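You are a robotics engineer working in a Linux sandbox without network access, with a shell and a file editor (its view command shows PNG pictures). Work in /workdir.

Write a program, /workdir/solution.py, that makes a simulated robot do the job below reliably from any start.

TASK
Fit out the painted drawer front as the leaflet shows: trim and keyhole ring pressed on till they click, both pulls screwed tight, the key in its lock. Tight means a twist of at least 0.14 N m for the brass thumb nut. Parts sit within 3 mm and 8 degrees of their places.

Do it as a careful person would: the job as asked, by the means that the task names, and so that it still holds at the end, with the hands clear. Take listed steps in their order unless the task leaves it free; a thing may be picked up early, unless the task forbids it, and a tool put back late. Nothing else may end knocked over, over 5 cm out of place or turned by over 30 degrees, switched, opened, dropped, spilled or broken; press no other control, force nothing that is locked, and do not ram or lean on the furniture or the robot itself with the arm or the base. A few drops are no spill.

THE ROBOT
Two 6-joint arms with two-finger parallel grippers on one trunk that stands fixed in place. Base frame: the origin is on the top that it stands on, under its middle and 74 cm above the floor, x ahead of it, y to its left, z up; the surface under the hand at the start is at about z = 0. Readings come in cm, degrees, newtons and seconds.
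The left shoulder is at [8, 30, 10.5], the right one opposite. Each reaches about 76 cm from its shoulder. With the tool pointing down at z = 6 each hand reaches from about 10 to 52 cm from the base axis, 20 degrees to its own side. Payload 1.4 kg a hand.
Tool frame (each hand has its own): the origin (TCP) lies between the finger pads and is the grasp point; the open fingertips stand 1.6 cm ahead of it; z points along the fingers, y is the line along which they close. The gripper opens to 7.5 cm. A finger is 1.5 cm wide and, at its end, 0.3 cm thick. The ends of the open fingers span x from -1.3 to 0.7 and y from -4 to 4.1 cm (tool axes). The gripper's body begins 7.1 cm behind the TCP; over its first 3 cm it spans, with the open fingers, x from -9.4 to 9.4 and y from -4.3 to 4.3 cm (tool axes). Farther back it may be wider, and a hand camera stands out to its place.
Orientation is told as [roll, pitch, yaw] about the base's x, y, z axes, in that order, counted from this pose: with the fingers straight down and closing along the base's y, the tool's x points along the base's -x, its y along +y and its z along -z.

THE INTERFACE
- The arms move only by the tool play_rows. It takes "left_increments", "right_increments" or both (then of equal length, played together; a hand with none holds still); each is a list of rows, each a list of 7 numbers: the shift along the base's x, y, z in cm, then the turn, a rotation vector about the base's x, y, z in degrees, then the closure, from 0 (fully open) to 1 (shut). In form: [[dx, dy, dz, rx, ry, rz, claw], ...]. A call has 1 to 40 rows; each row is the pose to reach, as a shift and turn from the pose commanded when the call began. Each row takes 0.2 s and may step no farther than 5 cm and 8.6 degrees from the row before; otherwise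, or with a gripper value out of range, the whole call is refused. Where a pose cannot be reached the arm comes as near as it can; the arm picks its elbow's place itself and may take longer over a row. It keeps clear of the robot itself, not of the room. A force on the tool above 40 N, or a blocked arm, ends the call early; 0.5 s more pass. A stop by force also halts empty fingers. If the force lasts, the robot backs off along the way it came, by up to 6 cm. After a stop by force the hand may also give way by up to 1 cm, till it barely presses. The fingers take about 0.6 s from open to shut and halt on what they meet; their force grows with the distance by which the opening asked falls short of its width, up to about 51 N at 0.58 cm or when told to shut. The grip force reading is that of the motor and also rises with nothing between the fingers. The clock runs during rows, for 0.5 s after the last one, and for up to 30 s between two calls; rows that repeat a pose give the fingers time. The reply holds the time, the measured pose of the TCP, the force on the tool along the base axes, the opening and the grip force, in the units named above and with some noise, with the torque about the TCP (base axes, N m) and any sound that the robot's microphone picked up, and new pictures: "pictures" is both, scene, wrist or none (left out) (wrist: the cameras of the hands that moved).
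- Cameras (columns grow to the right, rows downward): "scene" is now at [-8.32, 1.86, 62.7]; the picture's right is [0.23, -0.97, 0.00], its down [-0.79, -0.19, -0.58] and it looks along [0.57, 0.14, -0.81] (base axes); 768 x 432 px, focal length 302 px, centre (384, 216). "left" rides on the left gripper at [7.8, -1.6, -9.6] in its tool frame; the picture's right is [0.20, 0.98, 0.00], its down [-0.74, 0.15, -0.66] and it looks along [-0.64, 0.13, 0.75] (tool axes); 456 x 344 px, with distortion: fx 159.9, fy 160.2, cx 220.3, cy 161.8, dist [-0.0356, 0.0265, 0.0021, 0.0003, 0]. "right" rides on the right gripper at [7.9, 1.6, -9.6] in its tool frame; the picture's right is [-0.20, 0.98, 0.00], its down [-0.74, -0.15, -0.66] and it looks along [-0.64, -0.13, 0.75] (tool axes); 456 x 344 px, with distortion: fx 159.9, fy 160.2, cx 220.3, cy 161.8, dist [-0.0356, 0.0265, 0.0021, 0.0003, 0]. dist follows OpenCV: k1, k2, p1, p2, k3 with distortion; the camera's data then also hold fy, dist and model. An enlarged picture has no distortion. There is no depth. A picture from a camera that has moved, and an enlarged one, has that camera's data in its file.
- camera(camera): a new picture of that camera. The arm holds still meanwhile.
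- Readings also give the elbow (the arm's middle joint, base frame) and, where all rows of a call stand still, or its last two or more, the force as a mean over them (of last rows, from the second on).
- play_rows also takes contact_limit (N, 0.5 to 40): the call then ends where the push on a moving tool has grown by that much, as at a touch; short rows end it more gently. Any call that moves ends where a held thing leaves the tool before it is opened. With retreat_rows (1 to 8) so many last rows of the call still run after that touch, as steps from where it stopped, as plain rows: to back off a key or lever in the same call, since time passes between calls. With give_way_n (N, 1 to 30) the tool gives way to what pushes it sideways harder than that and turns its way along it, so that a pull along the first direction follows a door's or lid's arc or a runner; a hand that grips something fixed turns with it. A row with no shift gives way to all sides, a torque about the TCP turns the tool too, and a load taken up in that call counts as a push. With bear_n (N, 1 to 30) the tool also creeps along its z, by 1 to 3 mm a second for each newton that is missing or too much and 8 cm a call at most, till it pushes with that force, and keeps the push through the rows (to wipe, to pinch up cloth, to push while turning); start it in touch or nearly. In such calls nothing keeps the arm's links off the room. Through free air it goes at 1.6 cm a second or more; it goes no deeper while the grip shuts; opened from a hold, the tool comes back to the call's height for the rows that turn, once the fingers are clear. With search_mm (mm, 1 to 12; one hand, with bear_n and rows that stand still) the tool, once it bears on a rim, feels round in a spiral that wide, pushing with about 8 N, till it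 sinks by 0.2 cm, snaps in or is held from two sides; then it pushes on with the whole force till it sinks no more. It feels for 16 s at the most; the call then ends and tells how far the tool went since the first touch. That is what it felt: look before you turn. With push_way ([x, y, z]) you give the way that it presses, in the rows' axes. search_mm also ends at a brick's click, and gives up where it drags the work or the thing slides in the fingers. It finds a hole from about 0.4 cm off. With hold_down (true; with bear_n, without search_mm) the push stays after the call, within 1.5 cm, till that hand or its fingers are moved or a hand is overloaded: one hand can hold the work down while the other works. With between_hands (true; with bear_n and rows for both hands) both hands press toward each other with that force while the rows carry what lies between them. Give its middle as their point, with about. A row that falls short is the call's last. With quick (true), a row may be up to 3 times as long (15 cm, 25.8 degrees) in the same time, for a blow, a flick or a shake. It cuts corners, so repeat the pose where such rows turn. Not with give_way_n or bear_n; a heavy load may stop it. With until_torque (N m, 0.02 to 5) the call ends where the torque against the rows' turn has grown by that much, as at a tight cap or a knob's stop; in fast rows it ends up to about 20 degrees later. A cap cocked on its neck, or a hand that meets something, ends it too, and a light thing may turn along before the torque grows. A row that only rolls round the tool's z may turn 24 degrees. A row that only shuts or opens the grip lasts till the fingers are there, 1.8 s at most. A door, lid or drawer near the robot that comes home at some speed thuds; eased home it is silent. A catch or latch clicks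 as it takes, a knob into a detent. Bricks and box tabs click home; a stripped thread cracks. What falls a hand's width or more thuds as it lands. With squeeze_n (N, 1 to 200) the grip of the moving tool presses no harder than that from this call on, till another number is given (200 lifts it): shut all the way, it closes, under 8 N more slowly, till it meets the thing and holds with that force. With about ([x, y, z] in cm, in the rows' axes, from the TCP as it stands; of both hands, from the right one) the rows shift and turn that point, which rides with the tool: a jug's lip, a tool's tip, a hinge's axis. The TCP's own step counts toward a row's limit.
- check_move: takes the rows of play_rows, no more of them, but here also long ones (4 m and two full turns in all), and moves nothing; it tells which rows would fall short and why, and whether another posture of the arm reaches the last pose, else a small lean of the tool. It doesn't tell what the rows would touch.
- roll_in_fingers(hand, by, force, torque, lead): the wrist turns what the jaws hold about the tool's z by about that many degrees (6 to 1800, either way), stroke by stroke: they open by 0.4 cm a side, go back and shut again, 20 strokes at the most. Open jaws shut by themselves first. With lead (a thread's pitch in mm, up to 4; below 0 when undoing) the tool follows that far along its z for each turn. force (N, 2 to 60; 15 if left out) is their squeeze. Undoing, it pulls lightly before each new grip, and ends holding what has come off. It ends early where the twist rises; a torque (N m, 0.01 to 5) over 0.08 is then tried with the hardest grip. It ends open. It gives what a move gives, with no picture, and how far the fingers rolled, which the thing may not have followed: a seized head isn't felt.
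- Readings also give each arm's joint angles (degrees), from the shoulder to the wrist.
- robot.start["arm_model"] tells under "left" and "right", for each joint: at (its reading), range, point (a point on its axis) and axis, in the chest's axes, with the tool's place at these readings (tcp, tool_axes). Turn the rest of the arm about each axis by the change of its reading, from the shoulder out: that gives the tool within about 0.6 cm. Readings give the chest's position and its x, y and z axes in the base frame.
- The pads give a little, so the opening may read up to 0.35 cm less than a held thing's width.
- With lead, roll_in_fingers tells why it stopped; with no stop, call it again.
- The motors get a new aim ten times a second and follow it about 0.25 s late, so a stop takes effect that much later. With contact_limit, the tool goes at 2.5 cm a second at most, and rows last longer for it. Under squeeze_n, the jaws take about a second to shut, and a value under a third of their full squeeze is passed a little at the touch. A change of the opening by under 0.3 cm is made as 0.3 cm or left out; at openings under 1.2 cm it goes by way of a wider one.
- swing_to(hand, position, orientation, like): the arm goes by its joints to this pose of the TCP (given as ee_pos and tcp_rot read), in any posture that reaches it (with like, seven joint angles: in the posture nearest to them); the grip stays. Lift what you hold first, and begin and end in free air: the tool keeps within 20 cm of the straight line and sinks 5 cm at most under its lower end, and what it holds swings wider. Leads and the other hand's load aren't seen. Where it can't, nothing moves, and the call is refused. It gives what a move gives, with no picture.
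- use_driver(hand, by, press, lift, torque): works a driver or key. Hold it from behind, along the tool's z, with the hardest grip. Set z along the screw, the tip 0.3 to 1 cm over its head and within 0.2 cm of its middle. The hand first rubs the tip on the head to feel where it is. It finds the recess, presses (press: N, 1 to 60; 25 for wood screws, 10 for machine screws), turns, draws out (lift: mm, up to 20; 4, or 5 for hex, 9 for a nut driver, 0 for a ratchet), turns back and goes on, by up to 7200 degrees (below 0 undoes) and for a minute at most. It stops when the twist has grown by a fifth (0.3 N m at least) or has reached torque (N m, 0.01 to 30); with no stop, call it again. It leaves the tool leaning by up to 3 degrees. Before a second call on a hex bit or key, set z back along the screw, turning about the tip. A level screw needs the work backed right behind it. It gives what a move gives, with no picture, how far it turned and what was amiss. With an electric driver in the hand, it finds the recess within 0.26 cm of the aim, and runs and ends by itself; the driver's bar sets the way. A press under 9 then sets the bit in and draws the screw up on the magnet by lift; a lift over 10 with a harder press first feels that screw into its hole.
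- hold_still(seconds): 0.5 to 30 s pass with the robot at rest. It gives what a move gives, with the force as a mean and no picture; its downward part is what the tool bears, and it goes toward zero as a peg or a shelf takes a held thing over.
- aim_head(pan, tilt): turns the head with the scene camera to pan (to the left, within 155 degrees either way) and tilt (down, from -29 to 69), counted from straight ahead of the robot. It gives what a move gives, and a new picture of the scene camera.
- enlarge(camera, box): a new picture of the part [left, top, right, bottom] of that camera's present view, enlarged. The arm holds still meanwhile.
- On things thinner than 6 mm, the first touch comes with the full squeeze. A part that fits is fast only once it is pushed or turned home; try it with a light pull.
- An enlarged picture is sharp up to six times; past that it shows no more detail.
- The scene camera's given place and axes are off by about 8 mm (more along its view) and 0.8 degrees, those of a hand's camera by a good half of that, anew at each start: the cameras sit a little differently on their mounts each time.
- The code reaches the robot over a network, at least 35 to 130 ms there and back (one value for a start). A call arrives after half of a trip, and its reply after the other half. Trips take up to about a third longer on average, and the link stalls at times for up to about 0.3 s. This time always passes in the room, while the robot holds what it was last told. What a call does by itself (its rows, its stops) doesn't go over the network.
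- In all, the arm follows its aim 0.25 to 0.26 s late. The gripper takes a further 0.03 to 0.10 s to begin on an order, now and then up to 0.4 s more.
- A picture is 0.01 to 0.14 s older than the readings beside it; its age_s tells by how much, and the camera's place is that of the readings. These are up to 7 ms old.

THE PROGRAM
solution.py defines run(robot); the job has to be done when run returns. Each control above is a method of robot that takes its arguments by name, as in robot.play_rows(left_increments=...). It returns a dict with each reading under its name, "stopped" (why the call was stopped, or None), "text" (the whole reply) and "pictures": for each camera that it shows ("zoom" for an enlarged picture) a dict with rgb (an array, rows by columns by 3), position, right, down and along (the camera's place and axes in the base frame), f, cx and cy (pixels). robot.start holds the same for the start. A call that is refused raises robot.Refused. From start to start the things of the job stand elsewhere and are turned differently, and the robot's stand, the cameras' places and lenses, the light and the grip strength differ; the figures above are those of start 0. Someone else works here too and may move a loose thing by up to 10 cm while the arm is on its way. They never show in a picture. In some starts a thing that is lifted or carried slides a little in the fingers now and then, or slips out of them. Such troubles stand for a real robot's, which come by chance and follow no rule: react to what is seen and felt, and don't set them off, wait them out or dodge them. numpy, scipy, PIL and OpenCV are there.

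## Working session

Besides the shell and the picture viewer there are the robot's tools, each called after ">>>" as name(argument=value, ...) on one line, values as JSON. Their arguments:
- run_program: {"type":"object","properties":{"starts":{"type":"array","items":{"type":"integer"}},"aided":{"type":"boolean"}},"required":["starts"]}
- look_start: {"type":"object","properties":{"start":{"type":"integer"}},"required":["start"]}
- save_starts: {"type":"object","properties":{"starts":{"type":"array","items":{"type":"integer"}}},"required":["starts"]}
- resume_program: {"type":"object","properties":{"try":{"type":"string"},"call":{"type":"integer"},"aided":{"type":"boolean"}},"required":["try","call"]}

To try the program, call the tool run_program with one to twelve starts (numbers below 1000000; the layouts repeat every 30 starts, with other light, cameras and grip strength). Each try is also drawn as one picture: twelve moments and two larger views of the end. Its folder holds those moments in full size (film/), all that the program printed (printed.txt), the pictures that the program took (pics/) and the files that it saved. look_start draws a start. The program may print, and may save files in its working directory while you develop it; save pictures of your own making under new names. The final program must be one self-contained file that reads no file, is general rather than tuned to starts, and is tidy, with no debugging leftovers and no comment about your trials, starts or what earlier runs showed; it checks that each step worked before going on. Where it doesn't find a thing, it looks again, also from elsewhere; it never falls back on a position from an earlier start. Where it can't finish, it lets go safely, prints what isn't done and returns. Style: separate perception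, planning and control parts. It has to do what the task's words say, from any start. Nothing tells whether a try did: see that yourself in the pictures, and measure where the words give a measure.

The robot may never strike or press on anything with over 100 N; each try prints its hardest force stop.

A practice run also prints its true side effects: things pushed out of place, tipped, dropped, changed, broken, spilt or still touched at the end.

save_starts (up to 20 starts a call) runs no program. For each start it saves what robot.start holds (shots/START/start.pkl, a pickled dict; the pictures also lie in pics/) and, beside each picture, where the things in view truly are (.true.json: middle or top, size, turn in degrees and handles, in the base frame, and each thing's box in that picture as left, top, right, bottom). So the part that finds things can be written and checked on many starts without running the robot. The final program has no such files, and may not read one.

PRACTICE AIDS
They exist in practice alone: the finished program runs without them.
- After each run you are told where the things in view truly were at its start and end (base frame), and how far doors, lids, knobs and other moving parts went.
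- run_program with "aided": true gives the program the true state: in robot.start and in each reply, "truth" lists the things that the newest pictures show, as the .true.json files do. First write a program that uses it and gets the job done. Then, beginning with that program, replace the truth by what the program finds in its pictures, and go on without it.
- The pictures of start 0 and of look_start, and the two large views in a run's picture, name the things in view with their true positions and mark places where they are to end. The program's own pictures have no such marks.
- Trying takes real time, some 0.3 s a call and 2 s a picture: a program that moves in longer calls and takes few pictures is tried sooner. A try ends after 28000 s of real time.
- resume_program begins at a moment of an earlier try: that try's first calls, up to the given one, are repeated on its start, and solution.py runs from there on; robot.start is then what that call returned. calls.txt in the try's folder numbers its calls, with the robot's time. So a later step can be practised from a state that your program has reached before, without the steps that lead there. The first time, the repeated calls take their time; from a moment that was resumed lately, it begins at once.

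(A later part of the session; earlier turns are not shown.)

```bash
cd /workdir && cat src/p80*.py
```

```text
# ======================================================================================
# Control: taking, placing and fastening parts, watched by the hand's camera
# ======================================================================================

class Hand:
    PRESSES = {"click": 31, "insert": 22, "lay": 0}
    FINGERTIP_PRESS = 34

    def __init__(self, arm, bench, others):
        self.arm, self.bench, self.others = arm, bench, others
        self.parked = self.calibrated = self.located = False
        self.held = None     # the part in the fingers
        self.grip = None     # its pose in the tool's frame
        self.width = None
        self.source = None   # where it was taken from

    def space(self, without=()):
        return Workspace(self.arm.errors, self.others, self.bench.relief(without), self.bench.clutter)

    def held_pose(self):
        return self.arm.pose() @ self.grip

    def tool_for(self, pose, height=0.0):
        """Where the tool is when the part that it holds is that high above the pose."""
        return raised(pose, height) @ inverse(self.grip)

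    # ---- moving about

    def travel(self, angles):
        if np.isnan(angles).any():
            raise Setback("a place is out of reach")
        load = both_fingers(max(self.arm.opening, self.arm.gap()))
        if self.held:
            load = np.vstack([load, apply(self.grip, self.held.kind.shape.skin)])
        self.parked = False
        self.arm.swing(self.space().route(self.arm.angles(), angles, load))

    def hover(self, tool, height=0.0):
        self.travel(self.space().lifted(self.arm.errors.angles_for(tool), tool[2, 3] + height))

    def park(self):
        if not self.parked:
            self.travel(PARKED)
            self.parked = True

    # ---- looking

    def look(self, points=None):
        """Takes a wide picture and a close one of the points, and finds the tool's pose by them."""
        views = [self.arm.view()]
        if points is not None:
            distances = np.linalg.norm((points - self.arm.pose()[:3, 3])[:, :2], axis=1)
            views.append(self.arm.view(points[distances < max(7, distances.min() + 3)]))
        carried = [(self.held.kind.shape, self.held_pose())] if self.held else []
        self.located = self.arm.locate(views, self.bench.scenery(), [*carried, self.arm.gripper()])
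        return views

    def calibrate(self):
        """Finds where the camera sits, with the fingers over the bright board."""
        side = np.sign(self.arm.linkage.points[0, 1])
        for x, y in ((3, 14), (3, 6), (0, 18)):
            self.arm.opening = OPEN_GAP
            self.hover(self.space().vantage(np.array([(x, side * y, 0)]), (0, 0, 9), (0, 20, -20))[1])
            self.calibrated = self.arm.calibrate(self.bench.scenery()) or self.calibrated
            self.look()
            if self.calibrated and self.located:
                return
        raise Setback(f"the {self.arm.side} hand's camera doesn't make out the fingers and the board")

    def search(self, doubted=()):
        survey(self.bench, self.arm.detailed_view(), [self.arm.gripper()], doubted)

    def measure(self, part):
        """The part as a close picture shows it, and that picture."""
        view = self.look(part.outline())[-1]
        finder = Finder(view, self.bench.scenery([part]), self.bench.relief([part]), [self.arm.gripper()])
        return finder.refitted(part), view

    def examine(self, part):
        """The loose part as it looks from close by; if it isn't as expected, it is sought round about."""
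        seen, view = self.measure(part)
        too_long = part.kind.shape.radius > 10
        if seen.quality > (0.55 if too_long else SURE_QUALITY):
            part.pose, part.quality = seen.pose, seen.quality
            return part
        known, found = list(self.bench.parts), []
        if not too_long:
            survey(self.bench, view, [self.arm.gripper()], [part])
            found = [other for other in self.bench.loose(part.kind) if other not in known]
            if all(other.quality < 0.5 for other in found):
                self.search(found)
                found = [other for other in self.bench.loose(part.kind) if other not in known]
        if not found:
            self.bench.refute(part)
            raise Setback(f"the {part.kind.name} isn't where it was seen")
        return max(found, key=lambda other: other.quality)

    def watch(self, goal=None):
        """Measures anew where the tool is and how the part sits in it."""
        if not self.grips():
            raise Setback(f"the {self.held.kind.name} has left the fingers")
        shape = self.held.kind.shape
        views = self.look(np.vstack([apply(pose, shape.skin) for pose in (self.held_pose(), goal) if pose is not None]))
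        tool, pose = self.arm.pose(), self.held_pose()
        slides = spread(np.array([0.3, 0.1, 0.3]), np.array([1.5, 5, 1.5]), tool[:3, :3], apply(tool, PAD) - pose[:3, 3])
        fit = fit_shape(views, shape, pose, slides, 0.5 * views[-1].scale(apply(tool, PAD)),
                        [(self.bench.scenery(), np.eye(4))], [self.arm.gripper()], enough=0.6, tries=5)
        if fit.match > 0.45:
            self.grip = inverse(tool) @ fit.pose

    # ---- taking and leaving

    def grips(self):
        return 0.6 * self.width < self.arm.gap() < self.width + 0.4

    def take(self, part, move):
        arm, grasp = self.arm, inverse(part.pose) @ move.tool()
        arm.opening = move.width + TAKING_PLAY
        arm.glide(raised(move.tool(), 1.8))
        seen, _ = self.measure(part)
        if seen.quality < LEAST_QUALITY:
            raise Setback(f"the {part.kind.name} has moved")
        if seen.quality > 0.8 * part.quality:
            part.pose = seen.pose
        if np.linalg.norm(arm.step_to(part.pose @ grasp)[:2]) > 0.3:
            arm.glide(raised(part.pose @ grasp, 1.8))
        arm.glide(part.pose @ grasp, 0.2, 0.15)
        arm.set_gap(0)
        self.width = move.width
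        if not self.grips():
            part.quality *= 0.8
            raise Setback(f"the fingers have missed the {part.kind.name}")
        self.bench.parts.remove(part)
        self.held, self.source, self.grip = part, part.pose, inverse(arm.pose()) @ part.pose
        arm.rise(3.5)
        self.watch()

    def let_go(self, pose):
        """Opens the fingers; the part is then taken to lie loose in this pose."""
        part = self.held
        self.arm.relieve()
        self.arm.set_gap(self.width + LEAVING_PLAY)
        part.pose, part.quality, self.held = pose, 1.0, None
        self.bench.parts.append(part)
        return part

    def put_down(self, goal):
        kind = self.held.kind
        self.hover(self.tool_for(goal), 3)
        self.watch(goal)
        self.arm.glide(self.tool_for(goal, 0.5), 0.3, 0.2)
        self.arm.shift(self.arm.step_to(self.tool_for(goal)), 0.1)
        if 1 < tilt_of(goal) <= kind.rights + 1:
            lowest = apply(goal, kind.shape.points)[:, 2].min()
            goal = make_pose(turn_onto(goal[:3, 2], Z_AXIS) @ goal[:3, :3], (*goal[:2, 3], lowest - 0.1))
        self.let_go(goal)
        self.arm.rise(3.5)

    def back_off(self):
        """Frees the hand after a setback: what it holds goes back where it came from. Tells where a part has fallen."""
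        self.arm.relieve()
        source, self.source = self.source, None
        if self.held and source is not None and self.arm.gap() > 0.6 * self.width:
            self.arm.rise(2.5)
            self.width = self.arm.gap()
            return self.put_down(source)
        fallen, self.held = self.held and self.arm.pose()[:3, 3], None
        self.arm.set_gap(min(self.arm.gap() + 1, OPEN_GAP))
        self.arm.rise(max(0, min(4, 8 - self.arm.pose()[2, 3])))
        return fallen

    # ---- fitting

    def hole_offsets(self, goal):
        holes = at_height(self.held.kind.holes, 0)
        return apply(self.held_pose(), holes) - apply(goal, holes)

    def align(self, goal):
        """Holds the part's holes just above their pegs, studs or barrel."""
        for tolerance in (0.07, 0.07, 0.08, 0.09, 0.1, 0.12, 0.14, 0.2):
            self.arm.glide(self.tool_for(goal, self.held.kind.entry + 0.35), 0.3)
            self.watch(goal)
            if self.located and np.linalg.norm(self.hole_offsets(goal)[:, :2], axis=1).max() < tolerance:
                return
        raise Setback(f"the {self.held.kind.name} can't be lined up with its place")

    def sink(self, goal, depth):
        self.arm.shift(self.arm.step_to(self.tool_for(goal, self.held.kind.entry - depth)), 0.08)

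    def engaged(self, goal):
        if not self.arm.link.clicked:
            self.watch(goal)
        return self.arm.link.clicked or self.hole_offsets(goal)[:, 2].max() < self.held.kind.entry - 0.35

    def engage(self, goal):
        """Brings the part's holes onto their pegs, studs or barrel."""
        for _ in range(3):
            self.align(goal)
            self.sink(goal, 0.8)
            if self.engaged(goal):
                return
            self.arm.feel_for_hole()
            if self.engaged(goal):
                return
            self.arm.relieve()
        raise Setback(f"the {self.held.kind.name} doesn't go on")

    def lies_at(self, part, goal):
        seen, _ = self.measure(part)
        step = step_between(goal, seen.pose)
        turn = np.linalg.norm(step[3:5] if part.kind.spins > 1 else step[3:])
        if seen.quality > LEAST_QUALITY:
            part.pose = seen.pose
        return seen.quality > LEAST_QUALITY and np.linalg.norm(step[:3]) < 0.35 and turn < 7

    def press_with_fingertips(self, part, tool):
        """Presses on the top of a part that lies on its pegs, coming as the tool came with it."""
        top = part.outline()[:, 2].max()
        self.arm.opening = 0.58 * self.width
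        self.arm.glide(raised(tool, top + 0.5 - apply(tool, FINGER_SAMPLES)[:, 2].min()), 0.3, 0.12)
        self.arm.press(self.FINGERTIP_PRESS)
        self.arm.relieve()
        self.arm.rise(2.5)

    def fit(self, goal):
        """Puts the part on, presses it home if it needs that, and checks that it sits there."""
        arm, kind = self.arm, self.held.kind
        arm.link.clicked = False
        self.hover(self.tool_for(goal), kind.entry + 2)
        self.watch(goal)
        self.engage(goal)
        if kind.fixing != "click":
            arm.rise(min(0, kind.drop - self.hole_offsets(goal)[:, 2].mean() - arm.strain[2]), 0.1)
        arm.press(self.PRESSES[kind.fixing])
        tool = self.tool_for(goal)
        part = self.let_go(goal)
        arm.rise(3.5)
        in_place = self.lies_at(part, goal)
        if kind.fixing == "click" and not arm.link.clicked and np.linalg.norm(step_between(goal, part.pose)[:2]) < 0.5:
            self.press_with_fingertips(part, tool)
            in_place = self.lies_at(part, goal)
        if not (arm.link.clicked if kind.fixing == "click" else in_place):
            raise Setback(f"the {kind.name} doesn't sit in its place")
        return part


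class NutTurner:
    """Screws the nut that a hand holds onto a stud, stroke by stroke, and tightens it."""
    RETURN_GAP, SQUEEZE = 3.4, 0.15
    TWIST = 0.19

    def __init__(self, hand, seat):
        self.hand, self.arm, self.seat, self.centre = hand, hand.arm, seat, seat[:3, 3]
        self.nut, self.width = hand.held, hand.arm.gap()
        self.start, self.span = hand.space().stroke(self.tool_at(NUT.entry), self.centre)

    def tool_at(self, height, axes=FINGERS_DOWN):
        """The tool round a nut that is that high above its seat, clear of the plate's boss."""
        return make_pose(axes, self.centre + Z_AXIS * (max(height + 0.3, 0.45) + 0.4) - axes @ PAD)

    def arc(self, tool, first, last, stride):
        """The tool's poses from one clockwise turn about the stud to another."""
        turns = np.linspace(first, last, int(np.ceil(abs(last - first) / stride)) + 1)[:38]
        return [turned_about(tool, self.centre, -turn) for turn in turns]

    def turn(self):
        """How far the tool has come from the start of the stroke."""
        return (yaw_of(self.start) - yaw_of(self.arm.pose()) + 40) % 360 - 40

    def caught(self):
        """Tries by a light pull whether the thread has taken."""
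        self.arm.relieve()
        before = self.arm.reading[2, 3]
        self.arm.rise(0.8, 0.1)
        held_back = self.arm.reading[2, 3] - before < 0.4
        self.arm.relieve()
        return held_back

    def set_on(self):
        hand, arm = self.hand, self.arm
        for _ in range(3):
            tool, span = hand.space().stroke(hand.tool_for(self.seat, NUT.entry), self.centre)
            goal = raised(tool @ hand.grip, -NUT.entry)
            hand.hover(tool, 2)
            hand.watch(goal)
            hand.align(goal)
            hand.sink(goal, 0.55)
            stopped = arm.roll(self.arc(arm.pose(), 0, span, 8), 0)
            if stopped:
                raise Setback(stopped)
            if self.caught():
                hand.let_go(raised(self.seat, NUT.drop))
                return
            arm.rise(1.5)
        raise Setback("the thumb nut doesn't take its thread")

    def height(self):
        """How high the nut still stands above its seat."""
        views = self.hand.look(self.nut.outline())
        fit = fit_shape(views, NUT.shape, self.nut.pose, spread(np.array([0.03, 0.03, 0.2]), 0.3), 14,
                        [(self.hand.bench.scenery([self.nut]), np.eye(4))], [self.arm.gripper()], enough=0.6, tries=4)
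        if fit.match < 0.35:
            raise Setback("the thumb nut has come off its stud")
        height = fit.pose[2, 3] - self.centre[2]
        self.nut.pose = raised(self.seat, height)
        return height

    def tighten(self, tool):
        """Turns slowly with the full grip; tells whether the nut has become tight."""
        for _ in range(int(np.ceil(self.span / 110))):
            if self.arm.roll(self.arc(tool, self.turn(), self.span, 3), 0, until_torque=self.TWIST):
                return True
        return False

    def run(self):
        self.set_on()
        heights = [NUT.drop]
        for _ in range(40):
            tool = self.tool_at(heights[-1], self.start[:3, :3])
            self.arm.roll(self.arc(tool, self.turn(), 0, 24), self.RETURN_GAP, quick=True)
            heights.append(self.height())
            tool = self.tool_at(heights[-1], self.start[:3, :3])
            stalled = len(heights) > 3 and heights[-3] - heights[-1] < 0.03
            if heights[-1] > 0.04 and not stalled:
                self.arm.roll(self.arc(tool, 0, self.span, 18), self.width - self.SQUEEZE, quick=True)
            elif self.tighten(tool):
                break
        else:
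            raise Setback("the thumb nut doesn't get tight")
        self.arm.set_gap(self.RETURN_GAP)
        self.arm.rise(3.5)
        if self.height() > 0.3:
            raise Setback("the thumb nut has jammed on its way down")
        return self.nut
```

```bash
cd /workdir && cat src/p65*.py src/p70*.py src/p90*.py
```

```text
# ======================================================================================
# Control: the robot's cameras and arms
# ======================================================================================

class Setback(Exception):
    """A step hasn't worked, but may be tried again."""


def camera_pose(picture):
    axes = np.transpose([picture["right"], picture["down"], picture["along"]])
    return make_pose(Rotation.from_matrix(axes).as_matrix(), picture["position"])


def view_of(picture, pose):
    return View(picture["rgb"], picture["f"], (picture["cx"], picture["cy"]), pose)


class Link:
    """The robot's controls, its latest readings, and whether the last part pressed on has clicked."""

    def __init__(self, robot):
        self.robot, self.start, self.readings = robot, robot.start, robot.start
        self.base = np.eye(4)
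        self.clicked = False

    def call(self, control, **arguments):
        try:
            reply = getattr(self.robot, control)(**arguments)
        except self.robot.Refused as refusal:
            raise Setback(f"the robot refused {control}: {refusal}") from refusal
        if "left_ee_pos" in reply:
            self.readings = reply
        for sound in re.findall("snap|click|pop", reply.get("heard") or ""):
            self.clicked = sound != "pop"
        return reply

    def picture(self, camera, low, high):
        return self.call("enlarge", camera=camera, box=[round(float(value)) for value in (*low, *high)])["pictures"]["zoom"]

    def mosaic(self, camera, lens, low, high, zoom):
        """A window of the view `lens`, put together from enlarged pictures."""
        tile = lens.size / zoom
        counts = np.ceil((high - low) / tile - 0.05).astype(int)
        lasts = np.maximum(high - tile, 0)
        focal, centre = zoom * lens.focal, zoom * (lens.centre - low)
        rgb = np.zeros((*(zoom * (high - low))[::-1], 3), np.uint8)
        covered = np.zeros(rgb.shape[:2], np.uint8)
        for corner in itertools.product(*map(np.linspace, np.minimum(low, lasts), lasts, counts)):
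            picture = self.picture(camera, corner, corner + tile)
            scale = focal / picture["f"]
            warp = np.c_[scale * np.eye(2), centre - 0.5 - scale * (np.array([picture["cx"], picture["cy"]]) - 0.5)]
            inside = cv2.warpAffine(np.ones(picture["rgb"].shape[:2], np.uint8), warp, covered.shape[::-1])
            pixels = cv2.warpAffine(picture["rgb"], warp, covered.shape[::-1], flags=cv2.INTER_CUBIC, borderMode=cv2.BORDER_REPLICATE)
            fresh = (inside > 0) | (cv2.dilate(inside, np.ones((25, 25))) > covered)
            rgb[fresh] = pixels[fresh]
            covered |= inside
        return View(rgb, focal, centre, lens.pose)


class Head:
    TILT = 56

    def __init__(self, link):
        self.link = link

    def aim(self, pan):
        picture = self.link.call("aim_head", pan=float(pan), tilt=self.TILT)["pictures"]["scene"]
        return view_of(picture, self.link.base @ camera_pose(picture))

    def find_kit(self):
        """The kit's pose in the base frame."""
        picture = self.link.start["pictures"]["scene"]
        fits = []
        for view in itertools.chain([view_of(picture, camera_pose(picture))], map(self.aim, (0, 30, -30, 60, -60))):
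            fits.append(find_kit(view))
            if fits[-1].match > 0.6:
                break
        best = max(fits, key=lambda fit: fit.match)
        if best.match < 0.35:
            raise Setback("the drawer front isn't in sight")
        return flat_pose(*best.pose[:2, 3], -TABLE_LEVEL, yaw_of(best.pose))

    def overview(self, scenery, robot):
        """An enlarged view of the kit and the table round it, in the kit frame."""
        x, y, _ = inverse(self.link.base)[:3, 3]
        lens = self.aim(np.degrees(np.arctan2(y, x + 8)))
        view = self.link.mosaic("scene", lens, *lens.window(at_height(rectangle(26, 52, (6, 0)), TABLE_LEVEL), 0), 3)
        for coarse in (view.halved(), view):
            fit = fit_shape([coarse], scenery, np.eye(4), spread(0.8, 0.8), 14, in_front=robot, enough=0.6)
            view.pose = inverse(fit.pose) @ view.pose
        return view


class Arm:
    """One arm with its gripper and camera. Poses and steps are given in the kit frame."""
    ROW_SHIFT, ROW_TURN, ROW_JOINTS = 3.0, 7.0, 5.0
    STIFFNESS = 7.0

    def __init__(self, link, side):
        self.link, self.side = link, side
        chest = make_pose(np.transpose(link.start["chest axes"]), link.start["chest position"])
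        self.linkage = Linkage(link.start["arm_model"][side], link.base @ chest)
        self.errors = ArmErrors(self.linkage, self.angles())
        self.reading = self.read_pose(link.start)
        picture = link.start["pictures"][side]
        self.lens = view_of(picture, np.eye(4))
        self.mount = self.given_mount = inverse(self.reading) @ link.base @ camera_pose(picture)
        self.opening = min(self.gap(), OPEN_GAP)
        self.strain = np.zeros(3)    # how far the command lies beyond what the tool touches

    def read(self, name):
        return self.link.readings[f"{self.side}_{name}"]

    def read_pose(self, readings):
        axes = Rotation.from_euler("xyz", readings[f"{self.side}_tcp_rot"], degrees=True).as_matrix() @ FINGERS_DOWN
        return self.link.base @ make_pose(axes, readings[f"{self.side}_ee_pos"])

    def angles(self):
        return np.array(self.read("joint angles"))[JOINTS]

    def gap(self):
        return self.read("finger_gap")

    def push(self):
        """The force with which the tool bears down."""
        return self.read("contact_force")[2]

    def pose(self):
        """Where the tool is believed to be."""
        return self.errors.correction(self.angles()) @ self.reading

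    def play(self, steps, openings=None, **options):
        """Plays steps from the commanded pose as rows; tells why they ended early, if they did."""
        to_base = self.link.base[:3, :3]
        openings = [self.opening] * len(steps) if openings is None else openings
        rows = [np.r_[step[:3] @ to_base, step[3:] @ to_base, np.clip(1 - opening / OPEN_GAP, 0, 1)].tolist()
                for step, opening in zip(steps, openings)]
        aim = self.reading[:3, 3] + self.strain + steps[-1][:3]
        reply = self.link.call("play_rows", **{f"{self.side}_increments": rows}, **options)
        self.reading, self.opening = self.read_pose(reply), openings[-1]
        self.errors.follow(self.angles())
        self.strain = np.zeros(3) if reply["stopped"] else aim - self.reading[:3, 3]
        return reply["stopped"]

    def shift(self, step, pace=1.0):
        """Moves along a straight line by the step."""
        share = max(np.linalg.norm(step[:3]) / self.ROW_SHIFT, np.linalg.norm(step[3:]) / self.ROW_TURN) / pace
        count = int(np.clip(np.ceil(share), 1, 40))
        stopped = self.play([step * (row + 1) / count for row in range(count)])
        if stopped:
            raise Setback(stopped)

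    def rise(self, height, pace=0.4):
        self.shift(np.r_[height * Z_AXIS, 0, 0, 0], pace)

    def step_to(self, pose):
        return step_between(self.reading, self.errors.reading_for(pose))

    def glide(self, pose, pace=0.4, tolerance=np.inf):
        """Moves through free air along a straight line, and makes up for what the arm then lacks."""
        for _ in range(3):
            self.shift(self.step_to(pose), pace)
            self.strain = np.zeros(3)
            if np.linalg.norm(self.step_to(pose)[:3]) < tolerance:
                break

    def swing(self, waypoints):
        """Moves through free air by the joints, through the given sets of angles."""
        poses = [self.linkage.pose(self.angles())]
        for start, end in zip([self.angles(), *waypoints], waypoints):
            for count in itertools.count(int(np.ceil(np.abs(end - start).max() / self.ROW_JOINTS))):
                leg = [self.linkage.pose(angles) for angles in np.linspace(start, end, count + 1)]
                steps = np.reshape([step_between(a, b) for a, b in zip(leg, leg[1:])], (-1, 2, 3))
                if np.all(np.linalg.norm(steps, axis=2) <= [self.ROW_SHIFT, self.ROW_TURN]):
                    break
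            poses += leg[1:]
        for first in range(0, len(poses) - 1, 40):
            stopped = self.play([step_between(poses[first], pose) for pose in poses[first + 1:first + 41]])
            self.strain = np.zeros(3)
            if stopped:
                raise Setback(stopped)

    def roll(self, poses, opening, **options):
        """Goes to the first pose, sets the fingers there and turns through the others."""
        steps = [self.step_to(pose) for pose in poses]
        return self.play([steps[0]] * 2 + steps, [self.opening] + [opening] * (len(steps) + 1), **options)

    def set_gap(self, opening):
        self.play([np.zeros(6)] * 2, [opening] * 2)

    def press(self, force):
        """Bears down harder step by step, up to the force or until something clicks."""
        for _ in range(12):
            lacking, depth = force - self.push(), -self.strain[2]
            if self.link.clicked or lacking < 1.5 or depth > 7:
                break
            stiffness = max(self.STIFFNESS, self.push() / max(depth, 0.5))
            self.play([-min(lacking, 7) / stiffness * share * np.r_[Z_AXIS, 0, 0, 0] for share in (0.5, 1)])

    def feel_for_hole(self, force=8):
        """Rubs what is held over a rim until it sinks."""
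        self.play([np.zeros(6)] * 4, bear_n=force, search_mm=4, push_way=[0, 0, -1])
        self.strain = -Z_AXIS * np.clip(self.push(), 0, 2 * force) / self.STIFFNESS

    def relieve(self):
        """Takes the command back to where the tool is."""
        if np.linalg.norm(self.strain) > 0.2:
            self.shift(np.r_[-self.strain, 0, 0, 0], 0.4)
        self.strain = np.zeros(3)

    def view(self, points=None):
        """A picture of all that the camera sees, or an enlarged one of some points."""
        low, high = np.zeros(2), self.lens.size
        if points is not None:
            first, last = self.lens.window(apply(inverse(self.pose() @ self.mount), points), 12)
            extent = high * max(1 / 6, *((last - first) / high))
            low = np.clip((first + last - extent) / 2, 0, high - extent)
            high = low + extent
        picture = self.link.picture(self.side, low, high)
        self.reading = self.link.base @ camera_pose(picture) @ inverse(self.given_mount)
        return view_of(picture, self.pose() @ self.mount)

    def detailed_view(self):
        view = self.link.mosaic(self.side, self.lens, np.zeros(2, int), self.lens.size, 2)
        view.pose = self.pose() @ self.mount
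        return view

    def gripper(self):
        return gripper_shape(self.gap()), self.pose()

    def locate(self, views, scenery, in_front):
        """Corrects the believed pose, and the views' poses, by fitting the fixed things to the views."""
        believed, doubt = self.pose(), self.errors.doubt()
        carry = carried_to(-believed[:3, 3])
        width = 2.5 * max(view.focal for view in views) * (np.sqrt(np.trace(doubt[:3, :3])) / 18 + 0.002)
        fit = fit_shape(views, scenery, np.eye(4), carry @ doubt @ carry.T, width, in_front=in_front, enough=0.55, tries=4)
        if fit.match < 0.4:
            return False
        back = np.linalg.inv(carry)
        self.errors.learn(step_between(believed, inverse(fit.pose) @ believed), back @ fit.covariance @ back.T)
        for view in views:
            view.pose = inverse(fit.pose) @ view.pose
        return True

    def calibrate(self, scenery):
        """Finds where the camera sits by fitting the fingers to a picture of them."""
        tool, fingers = self.pose(), Shape(finger_pieces(self.gap()))
        view = self.view(apply(tool, fingers.points[fingers.points[:, 2] > -2] * 1.2))
        view.pose = self.mount
        doubt = spread(np.array([0.5, 0.5, 0.8]), 0.4, self.mount[:3, :3], self.mount[:3, 3])
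        fit = fit_shape([view], fingers, np.eye(4), doubt, 30, [(scenery, inverse(tool))], enough=1, tries=20)
        if fit.match > 0.5:
            self.mount = inverse(fit.pose) @ self.mount
        return fit.match > 0.5


# ======================================================================================
# The job
# ======================================================================================

class Unfinished(Exception):
    """A step can't be done."""


class Job:
    ATTEMPTS = 14
    SEARCH_PLACES = [np.array([x, s * y, SHEET_LEVEL]) for x, y in
                     ((17, 41), (2, 42), (15, 28), (-12, 36), (21, 12), (-13, 12), (0, 12)) for s in SIGNS]

    def __init__(self, robot):
        link = Link(robot)
        self.head, self.bench, self.surveyed = Head(link), Bench(), False
        link.base = inverse(self.head.find_kit())
        left, right = Arm(link, "left"), Arm(link, "right")
        mast = (*apply(link.base, [(0, 0, 0), (-3, 0, 60)]), 3.0)
        self.hands = {arm.side: Hand(arm, self.bench, [mast, *other.linkage.limbs(PARKED)])
                      for arm, other in ((left, right), (right, left))}

    def use(self, side):
        """Parks the other hand, and makes this one ready."""
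        for other in self.hands.keys() - {side}:
            self.hands[other].park()
        if not self.hands[side].calibrated:
            self.hands[side].calibrate()
        return self.hands[side]

    # ---- finding parts

    def search_from_above(self):
        bodies = []
        for hand in self.hands.values():
            hand.park()
            bodies += [(limbs_shape(hand.arm.linkage.limbs(hand.arm.angles())), np.eye(4)), hand.arm.gripper()]
        finder = survey(self.bench, self.head.overview(self.bench.scenery(), bodies), bodies)
        if not self.surveyed:
            self.bench.clutter, self.surveyed = finder.clutter(), True

    def search_near(self, place):
        ways = {side: hand.space().vantage(place[None], (0, 0, 12), range(-90, 91, 30)) for side, hand in self.hands.items()}
        side = min(ways, key=lambda side: ways[side][0] + self.hands[side].parked)
        if np.isfinite(ways[side][0]):
            hand = self.use(side)
            hand.arm.opening = OPEN_GAP
            hand.hover(ways[side][1])
            hand.look()
            hand.search()

    def searches(self):
        """Ways to look for a part: with the head, then with a hand, first near where one has gone missing."""
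        for _ in range(3):
            yield self.search_from_above
            missed = self.bench.refuted[-1:]
            for place in sorted(self.SEARCH_PLACES, key=lambda place: np.linalg.norm(place - missed) if missed else 0):
                yield functools.partial(self.search_near, place)
            yield self.bench.expect_key

    def find(self, kind, searches):
        """The loose part to take next: one that is in the way on the board, else the one that was seen best."""
        while not self.bench.loose(kind):
            search = next(searches, None)
            if search is None:
                raise Unfinished(f"no {kind.name} is to be found")
            search()
        return max(self.bench.loose(kind), key=lambda part: part.quality + within(part.middle(), BOARD_OUTLINE))

    # ---- fitting parts

    def plan(self, part):
        spaces = {side: hand.space([part]) for side, hand in self.hands.items()}
        planner = MovePlanner(part.kind, self.bench.free_seats(part.kind), spaces)
        move = planner.best(part.pose, {side: hand.arm.pose() for side, hand in self.hands.items()})
        if not np.isfinite(move.cost):
            self.bench.refute(part)
            raise Setback(f"the {part.kind.name} can't be taken where it lies")
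        return move

    def approach(self, part):
        """Brings a hand over the part until a close look bears out the plan; gives the part as seen, and the plan."""
        move = None
        for _ in range(4):
            before, move = move, self.plan(part)
            if before and move.resembles(before):
                break
            hand = self.use(move.side)
            hand.arm.opening = move.width + TAKING_PLAY
            hand.hover(move.tool(), 5)
            part = hand.examine(part)
        return part, move

    def carry(self, part):
        """Takes the part to a seat, or to a stop on its way there; tells whether it is fitted."""
        part, move = self.approach(part)
        hand = self.hands[move.side]
        hand.take(part, move)
        if move.seat is None:
            hand.put_down(move.goal)
            return False
        part = NutTurner(hand, move.seat).run() if part.kind.fixing == "screw" else hand.fit(move.goal)
        part.pose, part.seat = move.goal, move.seat
        return True

    def recover(self):
        for hand in self.hands.values():
            fallen = None if hand.parked else hand.back_off()
            if fallen is not None:
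                self.bench.refuted.append(fallen * [1, 1, 0] + 5 * Z_AXIS)
                self.search_near(fallen * [1, 1, 0])

    def fit_one(self, kind):
        searches, upset = self.searches(), False
        for _ in range(self.ATTEMPTS):
            try:
                if upset:
                    self.recover()
                upset = False
                if self.carry(self.find(kind, searches)):
                    return
            except Setback as setback:
                print(f"Setback: {setback}")
                upset = True
        raise Unfinished(f"a {kind.name} couldn't be fitted")

    def withdraw(self):
        for hand in self.hands.values():
            for _ in range(3):
                try:
                    if hand.held or hand.arm.gap() < 3:
                        hand.back_off()
                    hand.park()
                    break
                except Setback as setback:
                    print(f"Setback: {setback}")

    def run(self):
        try:
            for kind in LEAFLET_ORDER:
                while self.bench.free_seats(kind):
                    self.fit_one(kind)
            print("The drawer front is fitted out.")
        except Unfinished as reason:
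            missing = [f"{len(self.bench.free_seats(kind))} x {kind.name}" for kind in LEAFLET_ORDER if self.bench.free_seats(kind)]
            print(f"Stopped, as {reason}. Not fitted: {', '.join(missing)}.")
        self.withdraw()


def run(robot):
    try:
        job = Job(robot)
    except Setback as reason:
        print(f"Nothing is fitted, as {reason}.")
    else:
        job.run()
```

```bash
cd /workdir && cat src/p00*.py src/p10*.py src/p20*.py src/p25*.py src/p27*.py
```

```text
"""Fits out a painted drawer front with two arms, in the order of its leaflet.

Lengths are in cm, angles in degrees, forces in newtons. A pose is a 4 x 4 matrix.
"""
import functools
import itertools
import re
from dataclasses import dataclass

import cv2
import numpy as np
from scipy.spatial.transform import Rotation


# ======================================================================================
# Geometry
# ======================================================================================

X_AXIS, Y_AXIS, Z_AXIS = np.eye(3)
FINGERS_DOWN = np.diag([-1.0, 1.0, -1.0])


def unit(vector):
    vector = np.asarray(vector, float)
    return vector / max(np.linalg.norm(vector), 1e-12)


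def rotation(vector):
    """The rotation matrix of a rotation vector."""
    return cv2.Rodrigues(np.radians(np.asarray(vector, float)))[0]


def rotation_vector(matrix):
    return np.degrees(Rotation.from_matrix(matrix).as_rotvec())


def make_pose(axes=np.eye(3), position=(0, 0, 0)):
    pose = np.eye(4)
    pose[:3, :3], pose[:3, 3] = axes, position
    return pose


def flat_pose(x, y, z, yaw=0.0):
    return make_pose(rotation(yaw * Z_AXIS), (x, y, z))


def inverse(pose):
    return make_pose(pose[:3, :3].T, -pose[:3, :3].T @ pose[:3, 3])


def apply(pose, points):
    return np.asarray(points, float) @ pose[:3, :3].T + pose[:3, 3]


def carry_points(poses, points):
    """The points, given in the frame of each of the poses."""
    return points @ np.swapaxes(poses[..., :3, :3], -1, -2) + poses[..., None, :3, 3]


def nudged(pose, step):
    """The pose shifted by step[:3] and turned about its own origin by step[3:] (outer axes)."""
    return make_pose(rotation(step[3:]) @ pose[:3, :3], pose[:3, 3] + step[:3])


def shifted(pose, shift):
    return make_pose(pose[:3, :3], pose[:3, 3] + shift)


def raised(pose, height):
    return shifted(pose, height * Z_AXIS)


def turned_about(pose, centre, turn):
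    """The pose, turned about the upright line through the centre."""
    return flat_pose(*centre, turn) @ shifted(pose, -centre)


def turns_of(pose, count):
    """The pose, turned about its own z in so many equal steps."""
    return np.array([pose @ flat_pose(0, 0, 0, 360 * index / count) for index in range(count)])


def step_between(start, end):
    """The step for which nudged(start, step) is end."""
    return np.r_[end[:3, 3] - start[:3, 3], rotation_vector(end[:3, :3] @ start[:3, :3].T)]


def yaw_of(pose):
    return np.degrees(np.arctan2(pose[1, 0], pose[0, 0]))


def tilt_of(pose):
    return np.degrees(np.arccos(np.clip(pose[2, 2], -1, 1)))


def turn_onto(source, target):
    """The smallest rotation that takes one direction into another."""
    axis = np.cross(source, target)
    return rotation(unit(axis) * np.degrees(np.arctan2(np.linalg.norm(axis), source @ target)))


def carried_to(lever):
    """The matrix that turns a body's small step at one point into its step at a point a lever away."""
    matrix = np.eye(6)
    matrix[:3, 3:] = np.radians(np.cross(np.eye(3), lever)).T
    return matrix


# ======================================================================================
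# Models: shapes made of flat faces and convex solids
# ======================================================================================

@dataclass
class Piece:
    """A flat polygon (with a normal) or a convex solid (without one) of a single material."""
    points: np.ndarray
    material: str
    normal: np.ndarray = None
    level: float = 0.0
    weight: float = 1.0


def circle(radius, centre=(0, 0), count=40):
    angle = np.linspace(0, 2 * np.pi, count, endpoint=False)
    return np.c_[np.cos(angle), np.sin(angle)] * radius + centre


def rectangle(half_x, half_y, centre=(0, 0)):
    return np.array([[1, 1], [-1, 1], [-1, -1], [1, -1]]) * [half_x, half_y] + centre


def at_height(outline, z):
    return np.c_[outline, np.full(len(outline), z)]


def face(outline, z, material, up=1, weight=1.0):
    return [Piece(at_height(outline, z), material, up * Z_AXIS, z, weight)]


def lathe(profile, material, centre=(0, 0), count=40, weight=1.0):
    """The convex solid of revolution through the (radius, z) pairs of the profile."""
    points = np.vstack([at_height(circle(r, centre, count), z) for r, z in profile])
    return [Piece(points, material, None, points[:, 2].mean(), weight)]


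def bead(radius, z, half_height, material, centre=(0, 0)):
    angles = np.radians([-50, -25, 0, 25, 50, 75])
    return lathe(zip(radius * np.cos(angles), z + half_height * np.sin(angles)), material, centre, 16)


def prism(outline, low, high, top, side, bottom=None, weight=1.0):
    outline = np.asarray(outline, float)
    if cv2.contourArea(outline.astype(np.float32), True) < 0:
        outline = outline[::-1]
    pieces = face(outline, low, bottom or top, -1, weight)
    for a, b in zip(outline, np.roll(outline, -1, axis=0)):
        corners = np.array([[*a, low], [*b, low], [*b, high], [*a, high]])
        pieces.append(Piece(corners, side, unit([b[1] - a[1], a[0] - b[0], 0]), (low + high) / 2, weight))
    return pieces + face(outline, high, top, 1, weight)


def tube(path, material, count=16):
    """Cones along a path of (x, y, z, radius) nodes."""
    pieces = []
    for a, b in zip(np.array(path[:-1]), np.array(path[1:])):
        axes = turn_onto(Z_AXIS, unit(b[:3] - a[:3]))
        points = np.vstack([at_height(circle(node[3], count=count), 0) @ axes.T + node[:3] for node in (a, b)])
        pieces.append(Piece(points, material, None, points[:, 2].mean()))
    return pieces


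def moved(pieces, pose, weight=1.0):
    return [Piece(apply(pose, p.points), p.material, None if p.normal is None else pose[:3, :3] @ p.normal,
                  p.level + pose[2, 3], p.weight * weight) for p in pieces]


class Shape:
    """A list of pieces, stacked along the shape's z axis."""

    def __init__(self, pieces):
        self.pieces = pieces
        self.points = np.vstack([p.points for p in pieces])
        self.ends = np.cumsum([0] + [len(p.points) for p in pieces])
        self.middles = np.array([p.points.mean(axis=0) for p in pieces])
        self.normals = np.array([np.zeros(3) if p.normal is None else p.normal for p in pieces])
        self.levels = np.array([p.level for p in pieces])
        self.radius = np.linalg.norm(self.points[:, :2], axis=1).max()
        self.low, self.high = self.points.min(axis=0), self.points.max(axis=0)
        self.corners = np.array(list(itertools.product(*zip(self.low, self.high))))

    def skin(self):
        """Points all over the shape, at most one to a cell of a fine grid."""
        sides = [np.linspace(a, b, int(np.linalg.norm(b - a) / 0.3) + 2) for piece in self.pieces if piece.normal is not None
                 for a, b in zip(piece.points, np.roll(piece.points, -1, axis=0))]
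        points = np.vstack([self.points, *sides])
        points = points[np.argsort(-np.linalg.norm(points - (self.low + self.high) / 2, axis=1))]
        return points[np.unique(np.floor(points / 0.45), axis=0, return_index=True)[1]]

    def painting_order(self, eye):
        """The pieces that face the eye, the hindmost first."""
        offset = eye - self.middles
        facing = (offset * self.normals).sum(axis=1) >= 0
        depth = np.abs(eye[2] - self.levels) + 1e-6 * np.linalg.norm(offset, axis=1) * ~self.normals[:, 2].astype(bool)
        return [i for i in np.argsort(-np.round(depth, 7), kind="stable") if facing[i]]


# ======================================================================================
# Models: the kit, its parts and the gripper
# The kit frame has its origin on the middle of the board's top, x away from the robot, y to its left.
# ======================================================================================

SHEET_LEVEL, TABLE_LEVEL = -2.0, -3.4
SHEET_OUTLINE, BOARD_OUTLINE = rectangle(16.44, 41.93, (5.78, 0)), rectangle(8.95, 23.94)
SIGNS = (1, -1)
LONG_SEAT_X, SHORT_SEAT_Y, LONG_PEG, SHORT_PEG = 7.1, 22.1, 15.0, 3.0
STUD_X, STUD_YS, STUD_HEIGHT = 1.6, (10.3, 16.7), 1.75
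BARREL, BARREL_HEIGHT, LOCK_DEPTH = (0.4, 0.0), 0.8, 2.0
PEG_HEIGHT = 0.69
LEAF_SEAT = (0.555, 4.42)
LEAF_PEGS = ((1.3, 4.7), (-1.1, 3.8))
LEAF_OUTLINE = np.c_[
    [3.59, 2.12, 1.89, 0.81, 0.30, -0.59, -1.20, -1.90, -2.41, -3.19,
     -3.49, -2.27, -1.32, -0.80, 0.18, 0.81, 1.49, 2.11, 2.50, 3.00],
    [1.72, 1.54, 2.11, 1.65, 2.12, 1.45, 1.71, 0.85, 0.92, -0.14,
     -1.35, -2.04, -1.65, -2.12, -1.46, -1.72, -0.86, -0.91, 0.04, 0.25]]
PLATE_QUARTER = np.array([(1.4, 0.6), (1.7, 1.42), (1.2, 2.2), (1.68, 3.12), (1.19, 4.0), (1.29, 4.71), (0.58, 5.42)])
PLATE_THICKNESS, EYE_THICKNESS, EYE_SPACING = 0.5, 0.6, 3.2
KEY_BOW, KEY_HOLDER = 4.6, (20.3, -38.5)


def peg(centre):
    return (lathe([(0.3, 0), (0.3, PEG_HEIGHT - 0.11)], "peg", centre, 20)
            + lathe([(0.3, PEG_HEIGHT - 0.11), (0.2, PEG_HEIGHT)], "peg_top", centre, 20))


def board_pieces():
    pieces = prism(BOARD_OUTLINE, SHEET_LEVEL, 0, "paint", "paint_side", weight=0)[:-1]
    pieces += face(BOARD_OUTLINE, 0, "paint", weight=0.3)
    pegs = []
    for s in SIGNS:
        pieces += face(rectangle(0.63, 19.73, (s * LONG_SEAT_X, 0)), 0, "bare")
        pieces += face(rectangle(4.73, 0.63, (0, s * SHORT_SEAT_Y)), 0, "bare")
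        pieces += face((0.87 * LEAF_OUTLINE + [0.5, 4.445]) * [1, s], 0, "bare")
        pegs += [(x, s * y) for x, y in LEAF_PEGS]
        for t in SIGNS:
            pieces += face(circle(1.405, (s * LONG_SEAT_X, t * SHORT_SEAT_Y)), 0, "bare")
            pegs += [(s * LONG_SEAT_X, t * SHORT_SEAT_Y), (s * LONG_SEAT_X, t * LONG_PEG),
                     (s * SHORT_PEG, t * SHORT_SEAT_Y)]
        for y in STUD_YS:
            pieces += lathe([(0.3, 0), (0.3, STUD_HEIGHT - 0.23), (0.2, STUD_HEIGHT)], "steel", (STUD_X, s * y), 20)
    pieces += [piece for centre in pegs for piece in peg(centre)]
    pieces += lathe([(0.584, 0), (0.584, BARREL_HEIGHT)], "barrel", BARREL)
    pieces += face(circle(0.584, BARREL), BARREL_HEIGHT, "bright_steel") + face(circle(0.29, BARREL), BARREL_HEIGHT, "hole")
    return pieces


def block(half_x, half_y, centre, height, weight=0.0):
    return prism(rectangle(half_x, half_y, centre), SHEET_LEVEL, SHEET_LEVEL + height, "block", "block_side", weight=weight)


def sheet_pieces():
    """The plywood sheet with the jig round the board and the rests of the pulls and the key."""
    pieces = prism(SHEET_OUTLINE, TABLE_LEVEL, SHEET_LEVEL, "sheet", "ply_edge", weight=0)[:-1]
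    pieces += face(SHEET_OUTLINE, SHEET_LEVEL, "sheet", weight=0.5)
    for s in SIGNS:
        pieces += block(0.8, 4.29, (1.1, s * 33.5), 0.45, 0.3)
        for t in SIGNS:
            pieces += block(0.6, 2.5, (s * 9.6, t * 21.5), 1.0) + block(2.5, 0.6, (s * 6.5, t * 24.6), 1.0)
            pieces += block(2.08, 0.29, (-7.2, s * 34.5 + t * 2.2), 0.8)
    return pieces + block(1.4, 1.4, KEY_HOLDER, 2.0, 0.5)


def moulding_pieces(length):
    pieces = prism(rectangle(0.785, length / 2 - 0.02), 0, 1.03, "walnut", "walnut_side")
    for y in np.linspace(-1, 1, length) * (length / 2 - 0.595):
        pieces += bead(0.437, 1.14, 0.22, "gold", (0, y))
    return pieces


def disc(radius, height, side, end):
    return face(circle(radius), 0, end, -1) + lathe([(radius, 0), (radius, height)], side) + face(circle(radius), height, end)


def washer(radius, bore, height, side, end):
    return disc(radius, height, side, end) + face(circle(bore), height, "bore") + face(circle(bore), 0, "bore", -1)


def rosette_pieces():
    pieces = disc(1.69, 1.07, "walnut_side", "walnut") + bead(0.48, 1.24, 0.24, "orange")
    return pieces + [piece for centre in circle(0.983, count=8) for piece in bead(0.368, 1.24, 0.18, "gold", centre)]


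def leaf_pieces(side):
    return prism(LEAF_OUTLINE * [1, side], 0, 1.11, "teal", "teal_side")


def plate_pieces():
    half = np.vstack([[(1.89, 0)], PLATE_QUARTER, [(0, 6)], PLATE_QUARTER[::-1] * [-1, 1]])
    pieces = prism(np.vstack([half, -half]), 0, 0.47, "brass_face", "brass")
    for s in SIGNS:
        hole = circle(0.355, (0, s * EYE_SPACING))
        pieces += face(hole, 0.47, "bore") + face(hole, 0, "bore", -1)
    boss = lathe([(0.9, 0.47), (0.9, 1.15), (0.5, 1.4)], "brass_face")[0]
    return pieces + [Piece(boss.points * [1, 1.6, 1], boss.material, None, boss.level, 0)]


def bail_pieces():
    arm = np.array([(-0.7, 3.2, 0.3, 0.27), (-1.57, 3.29, 0.3, 0.28), (-2.71, 3.61, 0.3, 0.37), (-3.8, 3.1, 0.3, 0.465),
                    (-4.16, 1.95, 0.3, 0.385), (-4.3, 1.16, 0.3, 0.385)])
    knuckle = lathe([(0.46, -1.17), (0.77, -0.68), (0.77, 0.68), (0.46, 1.17)], "brass")
    pieces = moved(knuckle, make_pose(rotation(90 * X_AXIS), (-4.3, 0, 0.3)))
    for s in SIGNS:
        eye = washer(0.85, 0.36, EYE_THICKNESS, "brass", "brass_face")
        pieces += tube(arm * [1, s, 1, 1], "brass") + moved(eye, flat_pose(0, s * EYE_SPACING, 0))
    return pieces


def nut_pieces():
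    return (lathe([(1.135, 0.12), (1.135, 1.025)], "brass")
            + lathe([(0.795, 1.6), (0.605, 2.085)], "bore") + lathe([(0.605, 2.085), (0.12, 2.4)], "brass_face"))


def key_pieces():
    bow = moved(washer(1.185, 0.55, 0.48, "key", "key_face"), make_pose(rotation(90 * Y_AXIS), (-0.24, 0, KEY_BOW)))
    return lathe([(0.12, 0), (0.228, 0.15), (0.228, KEY_BOW - 1.18)], "key") + bow


KIT = Shape(sheet_pieces() + board_pieces())

OPEN_GAP, FINGERTIP = 7.5, 1.45
FINGER_TIP = [(0.62, 0, 1.38), (0.57, 0.294, 1.38), (-0.51, 0, 1.385), (-0.51, 0.294, 1.385)]
FINGER_WAIST = [(-0.03, 0, -1.33), (0.61, 0.769, -1.34), (-1.77, 0, -0.04), (-1.77, 0.615, -0.04)]
FINGER_ROOT = [(-0.73, 0.271, -4.94), (0.665, 2.458, -5.41), (-5.39, 0.271, -3.92), (-5.39, 1.966, -3.92)]


def box_points(low, high):
    return np.array(list(itertools.product(*zip(low, high))), float)


def finger_pieces(gap):
    return [Piece((np.array(points) + [0, gap / 2, 0]) * [1, s, 1], "finger")
            for s in SIGNS for points in (FINGER_TIP + FINGER_WAIST, FINGER_WAIST + FINGER_ROOT)]


def limbs_shape(limbs):
    """Rods round limbs, given as (start, end, radius), that only hide things."""
    rods = [piece for start, end, radius in limbs for piece in tube([(*start, radius), (*end, radius)], "finger")]
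    return Shape(moved(rods, np.eye(4), 0))


def gripper_shape(gap):
    """The fingers, whose edges count, and the carriages and housing, which only hide things."""
    reach = gap / 2 + 2.7
    boxes = [((-6.2, -reach, -7.5), (0.7, reach, -5.6)), ((-8, -5.2, -13), (0, 5.2, -7))]
    return Shape(finger_pieces(gap) + [Piece(box_points(*box), "finger", None, -8, 0) for box in boxes])


@dataclass(eq=False)
class Kind:
    """A kind of part. Its frame has its origin under it and z up, as it sits on the board."""
    name: str
    shape: Shape
    fixing: str            # "click", "lay", "screw" or "insert"
    seats: list            # its places on the board
    holes: list            # where it goes over its pegs, studs or barrel
    entry: float           # the height above its seat at which it first meets them
    symmetry: int          # how many turns about z leave it looking the same
    pinches: list          # (middle of the pads, the tool's turns about z, width, cost); turn 0 closes along y
    floor: float = 0.25    # fingertips that come from above stay over this
    drop: float = 0.0      # it is let go this high above its seat
    rests: tuple = (0,)    # the tilts about y at which it may be found
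    stops: tuple = (0,)    # the tilts at which it may be put down for a new grasp
    rights: float = 0.0    # let go at this tilt, it still falls back on its base

    @property
    def spins(self):
        """The turns about z that stand in for further pinches of a round part."""
        return self.symmetry if self.symmetry > 2 else 1


LEAST_QUALITY, SURE_QUALITY = 0.3, 0.72


@dataclass(eq=False)
class Part:
    kind: Kind
    pose: np.ndarray
    quality: float = 0.5   # how well a picture has shown it to lie so
    evidence: float = 1.0  # how much of that picture it explains
    seat: np.ndarray = None

    def outline(self):
        return apply(self.pose, self.kind.shape.skin)

    def middle(self):
        return apply(self.pose, (self.kind.shape.low + self.kind.shape.high) / 2)


def across(width, z, *places):
    return [((0, y, z), (90, -90), width, 0.4 * abs(y)) for y in places]


def mirrored(y):
    return [(0, s * y) for s in SIGNS]


PULL_Y = sum(STUD_YS) / 2
NUT_SEAT_Z = PLATE_THICKNESS + EYE_THICKNESS
LONG_MOULDING = Kind(
    "long moulding", Shape(moulding_pieces(40)), "click", [flat_pose(s * LONG_SEAT_X, 0, 0) for s in SIGNS],
    mirrored(LONG_PEG), PEG_HEIGHT, 2, across(1.56, 0.65, 0, 2, -2, 4, -4, 7, -7))
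SHORT_MOULDING = Kind(
    "short moulding", Shape(moulding_pieces(10)), "click", [flat_pose(0, s * SHORT_SEAT_Y, 0, 90) for s in SIGNS],
    mirrored(SHORT_PEG), PEG_HEIGHT, 2, across(1.56, 0.65, 0, 1.5, -1.5, 3, -3))
ROSETTE = Kind(
    "rosette", Shape(rosette_pieces()), "click",
    [flat_pose(s * LONG_SEAT_X, t * SHORT_SEAT_Y, 0) for s in SIGNS for t in SIGNS],
    [(0, 0)], PEG_HEIGHT, 8, [((0, 0, 0.65), (0, 15, 30), 3.38, 0)], rests=(0, 37, 90, 180), stops=(0, 90), rights=45)
LEAVES = [Kind(
    name, Shape(leaf_pieces(s)), "click", [flat_pose(LEAF_SEAT[0], s * LEAF_SEAT[1], 0)],
    (np.array(LEAF_PEGS) - LEAF_SEAT) * [1, s], PEG_HEIGHT, 1, [((0, 0, 0.65), (s * 22, s * 22 + 180), 3.7, 0)])
    for name, s in (("left leaf", 1), ("right leaf", -1))]
RING = Kind(
    "keyhole ring", Shape(washer(1.3, 0.62, 0.9, "brass", "brass_face")), "click", [flat_pose(*BARREL, 0)],
    [(0, 0)], BARREL_HEIGHT, 24, [((0, 0, 0.6), (0,), 2.58, 0)], floor=0.2, rests=(0, 45, 90), rights=45)
PLATE = Kind(
    "back plate", Shape(plate_pieces()), "lay", [flat_pose(STUD_X, s * PULL_Y, 0) for s in SIGNS],
    mirrored(EYE_SPACING), STUD_HEIGHT, 2, across(3.8, 0.2, 0), floor=-0.3, drop=0.55)
BAIL = Kind(
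    "bail", Shape(bail_pieces()), "lay", [flat_pose(STUD_X, s * PULL_Y, PLATE_THICKNESS) for s in SIGNS],
    mirrored(EYE_SPACING), STUD_HEIGHT - PLATE_THICKNESS, 1, [((-4.3, 0, 0.3), (90, -90), 1.54, 0)], floor=-0.15, drop=0.15)
NUT = Kind(
    "thumb nut", Shape(nut_pieces()), "screw", [flat_pose(STUD_X, s * y, NUT_SEAT_Z) for s in SIGNS for y in STUD_YS],
    [(0, 0)], STUD_HEIGHT - NUT_SEAT_Z, 24, [((0, 0, 0.6), (0,), 2.2, 0)], floor=0.2, drop=0.55,
    rests=(0, 90, 120), stops=(0, 90), rights=30)
KEY = Kind(
    "key", Shape(key_pieces()), "insert", [flat_pose(*BARREL, BARREL_HEIGHT - LOCK_DEPTH)], [(0, 0)], LOCK_DEPTH, 2,
    across(0.45, KEY_BOW, 0) + [((x, 0, KEY_BOW), (0, 180), 2.4, 8) for x in (0.3, -0.3)], rests=(0, 90), stops=(90,))
KEY_IN_HOLDER = flat_pose(*KEY_HOLDER, SHEET_LEVEL)
LEAFLET_ORDER = [LONG_MOULDING, SHORT_MOULDING, ROSETTE, *LEAVES, RING, PLATE, BAIL, NUT, KEY]
```

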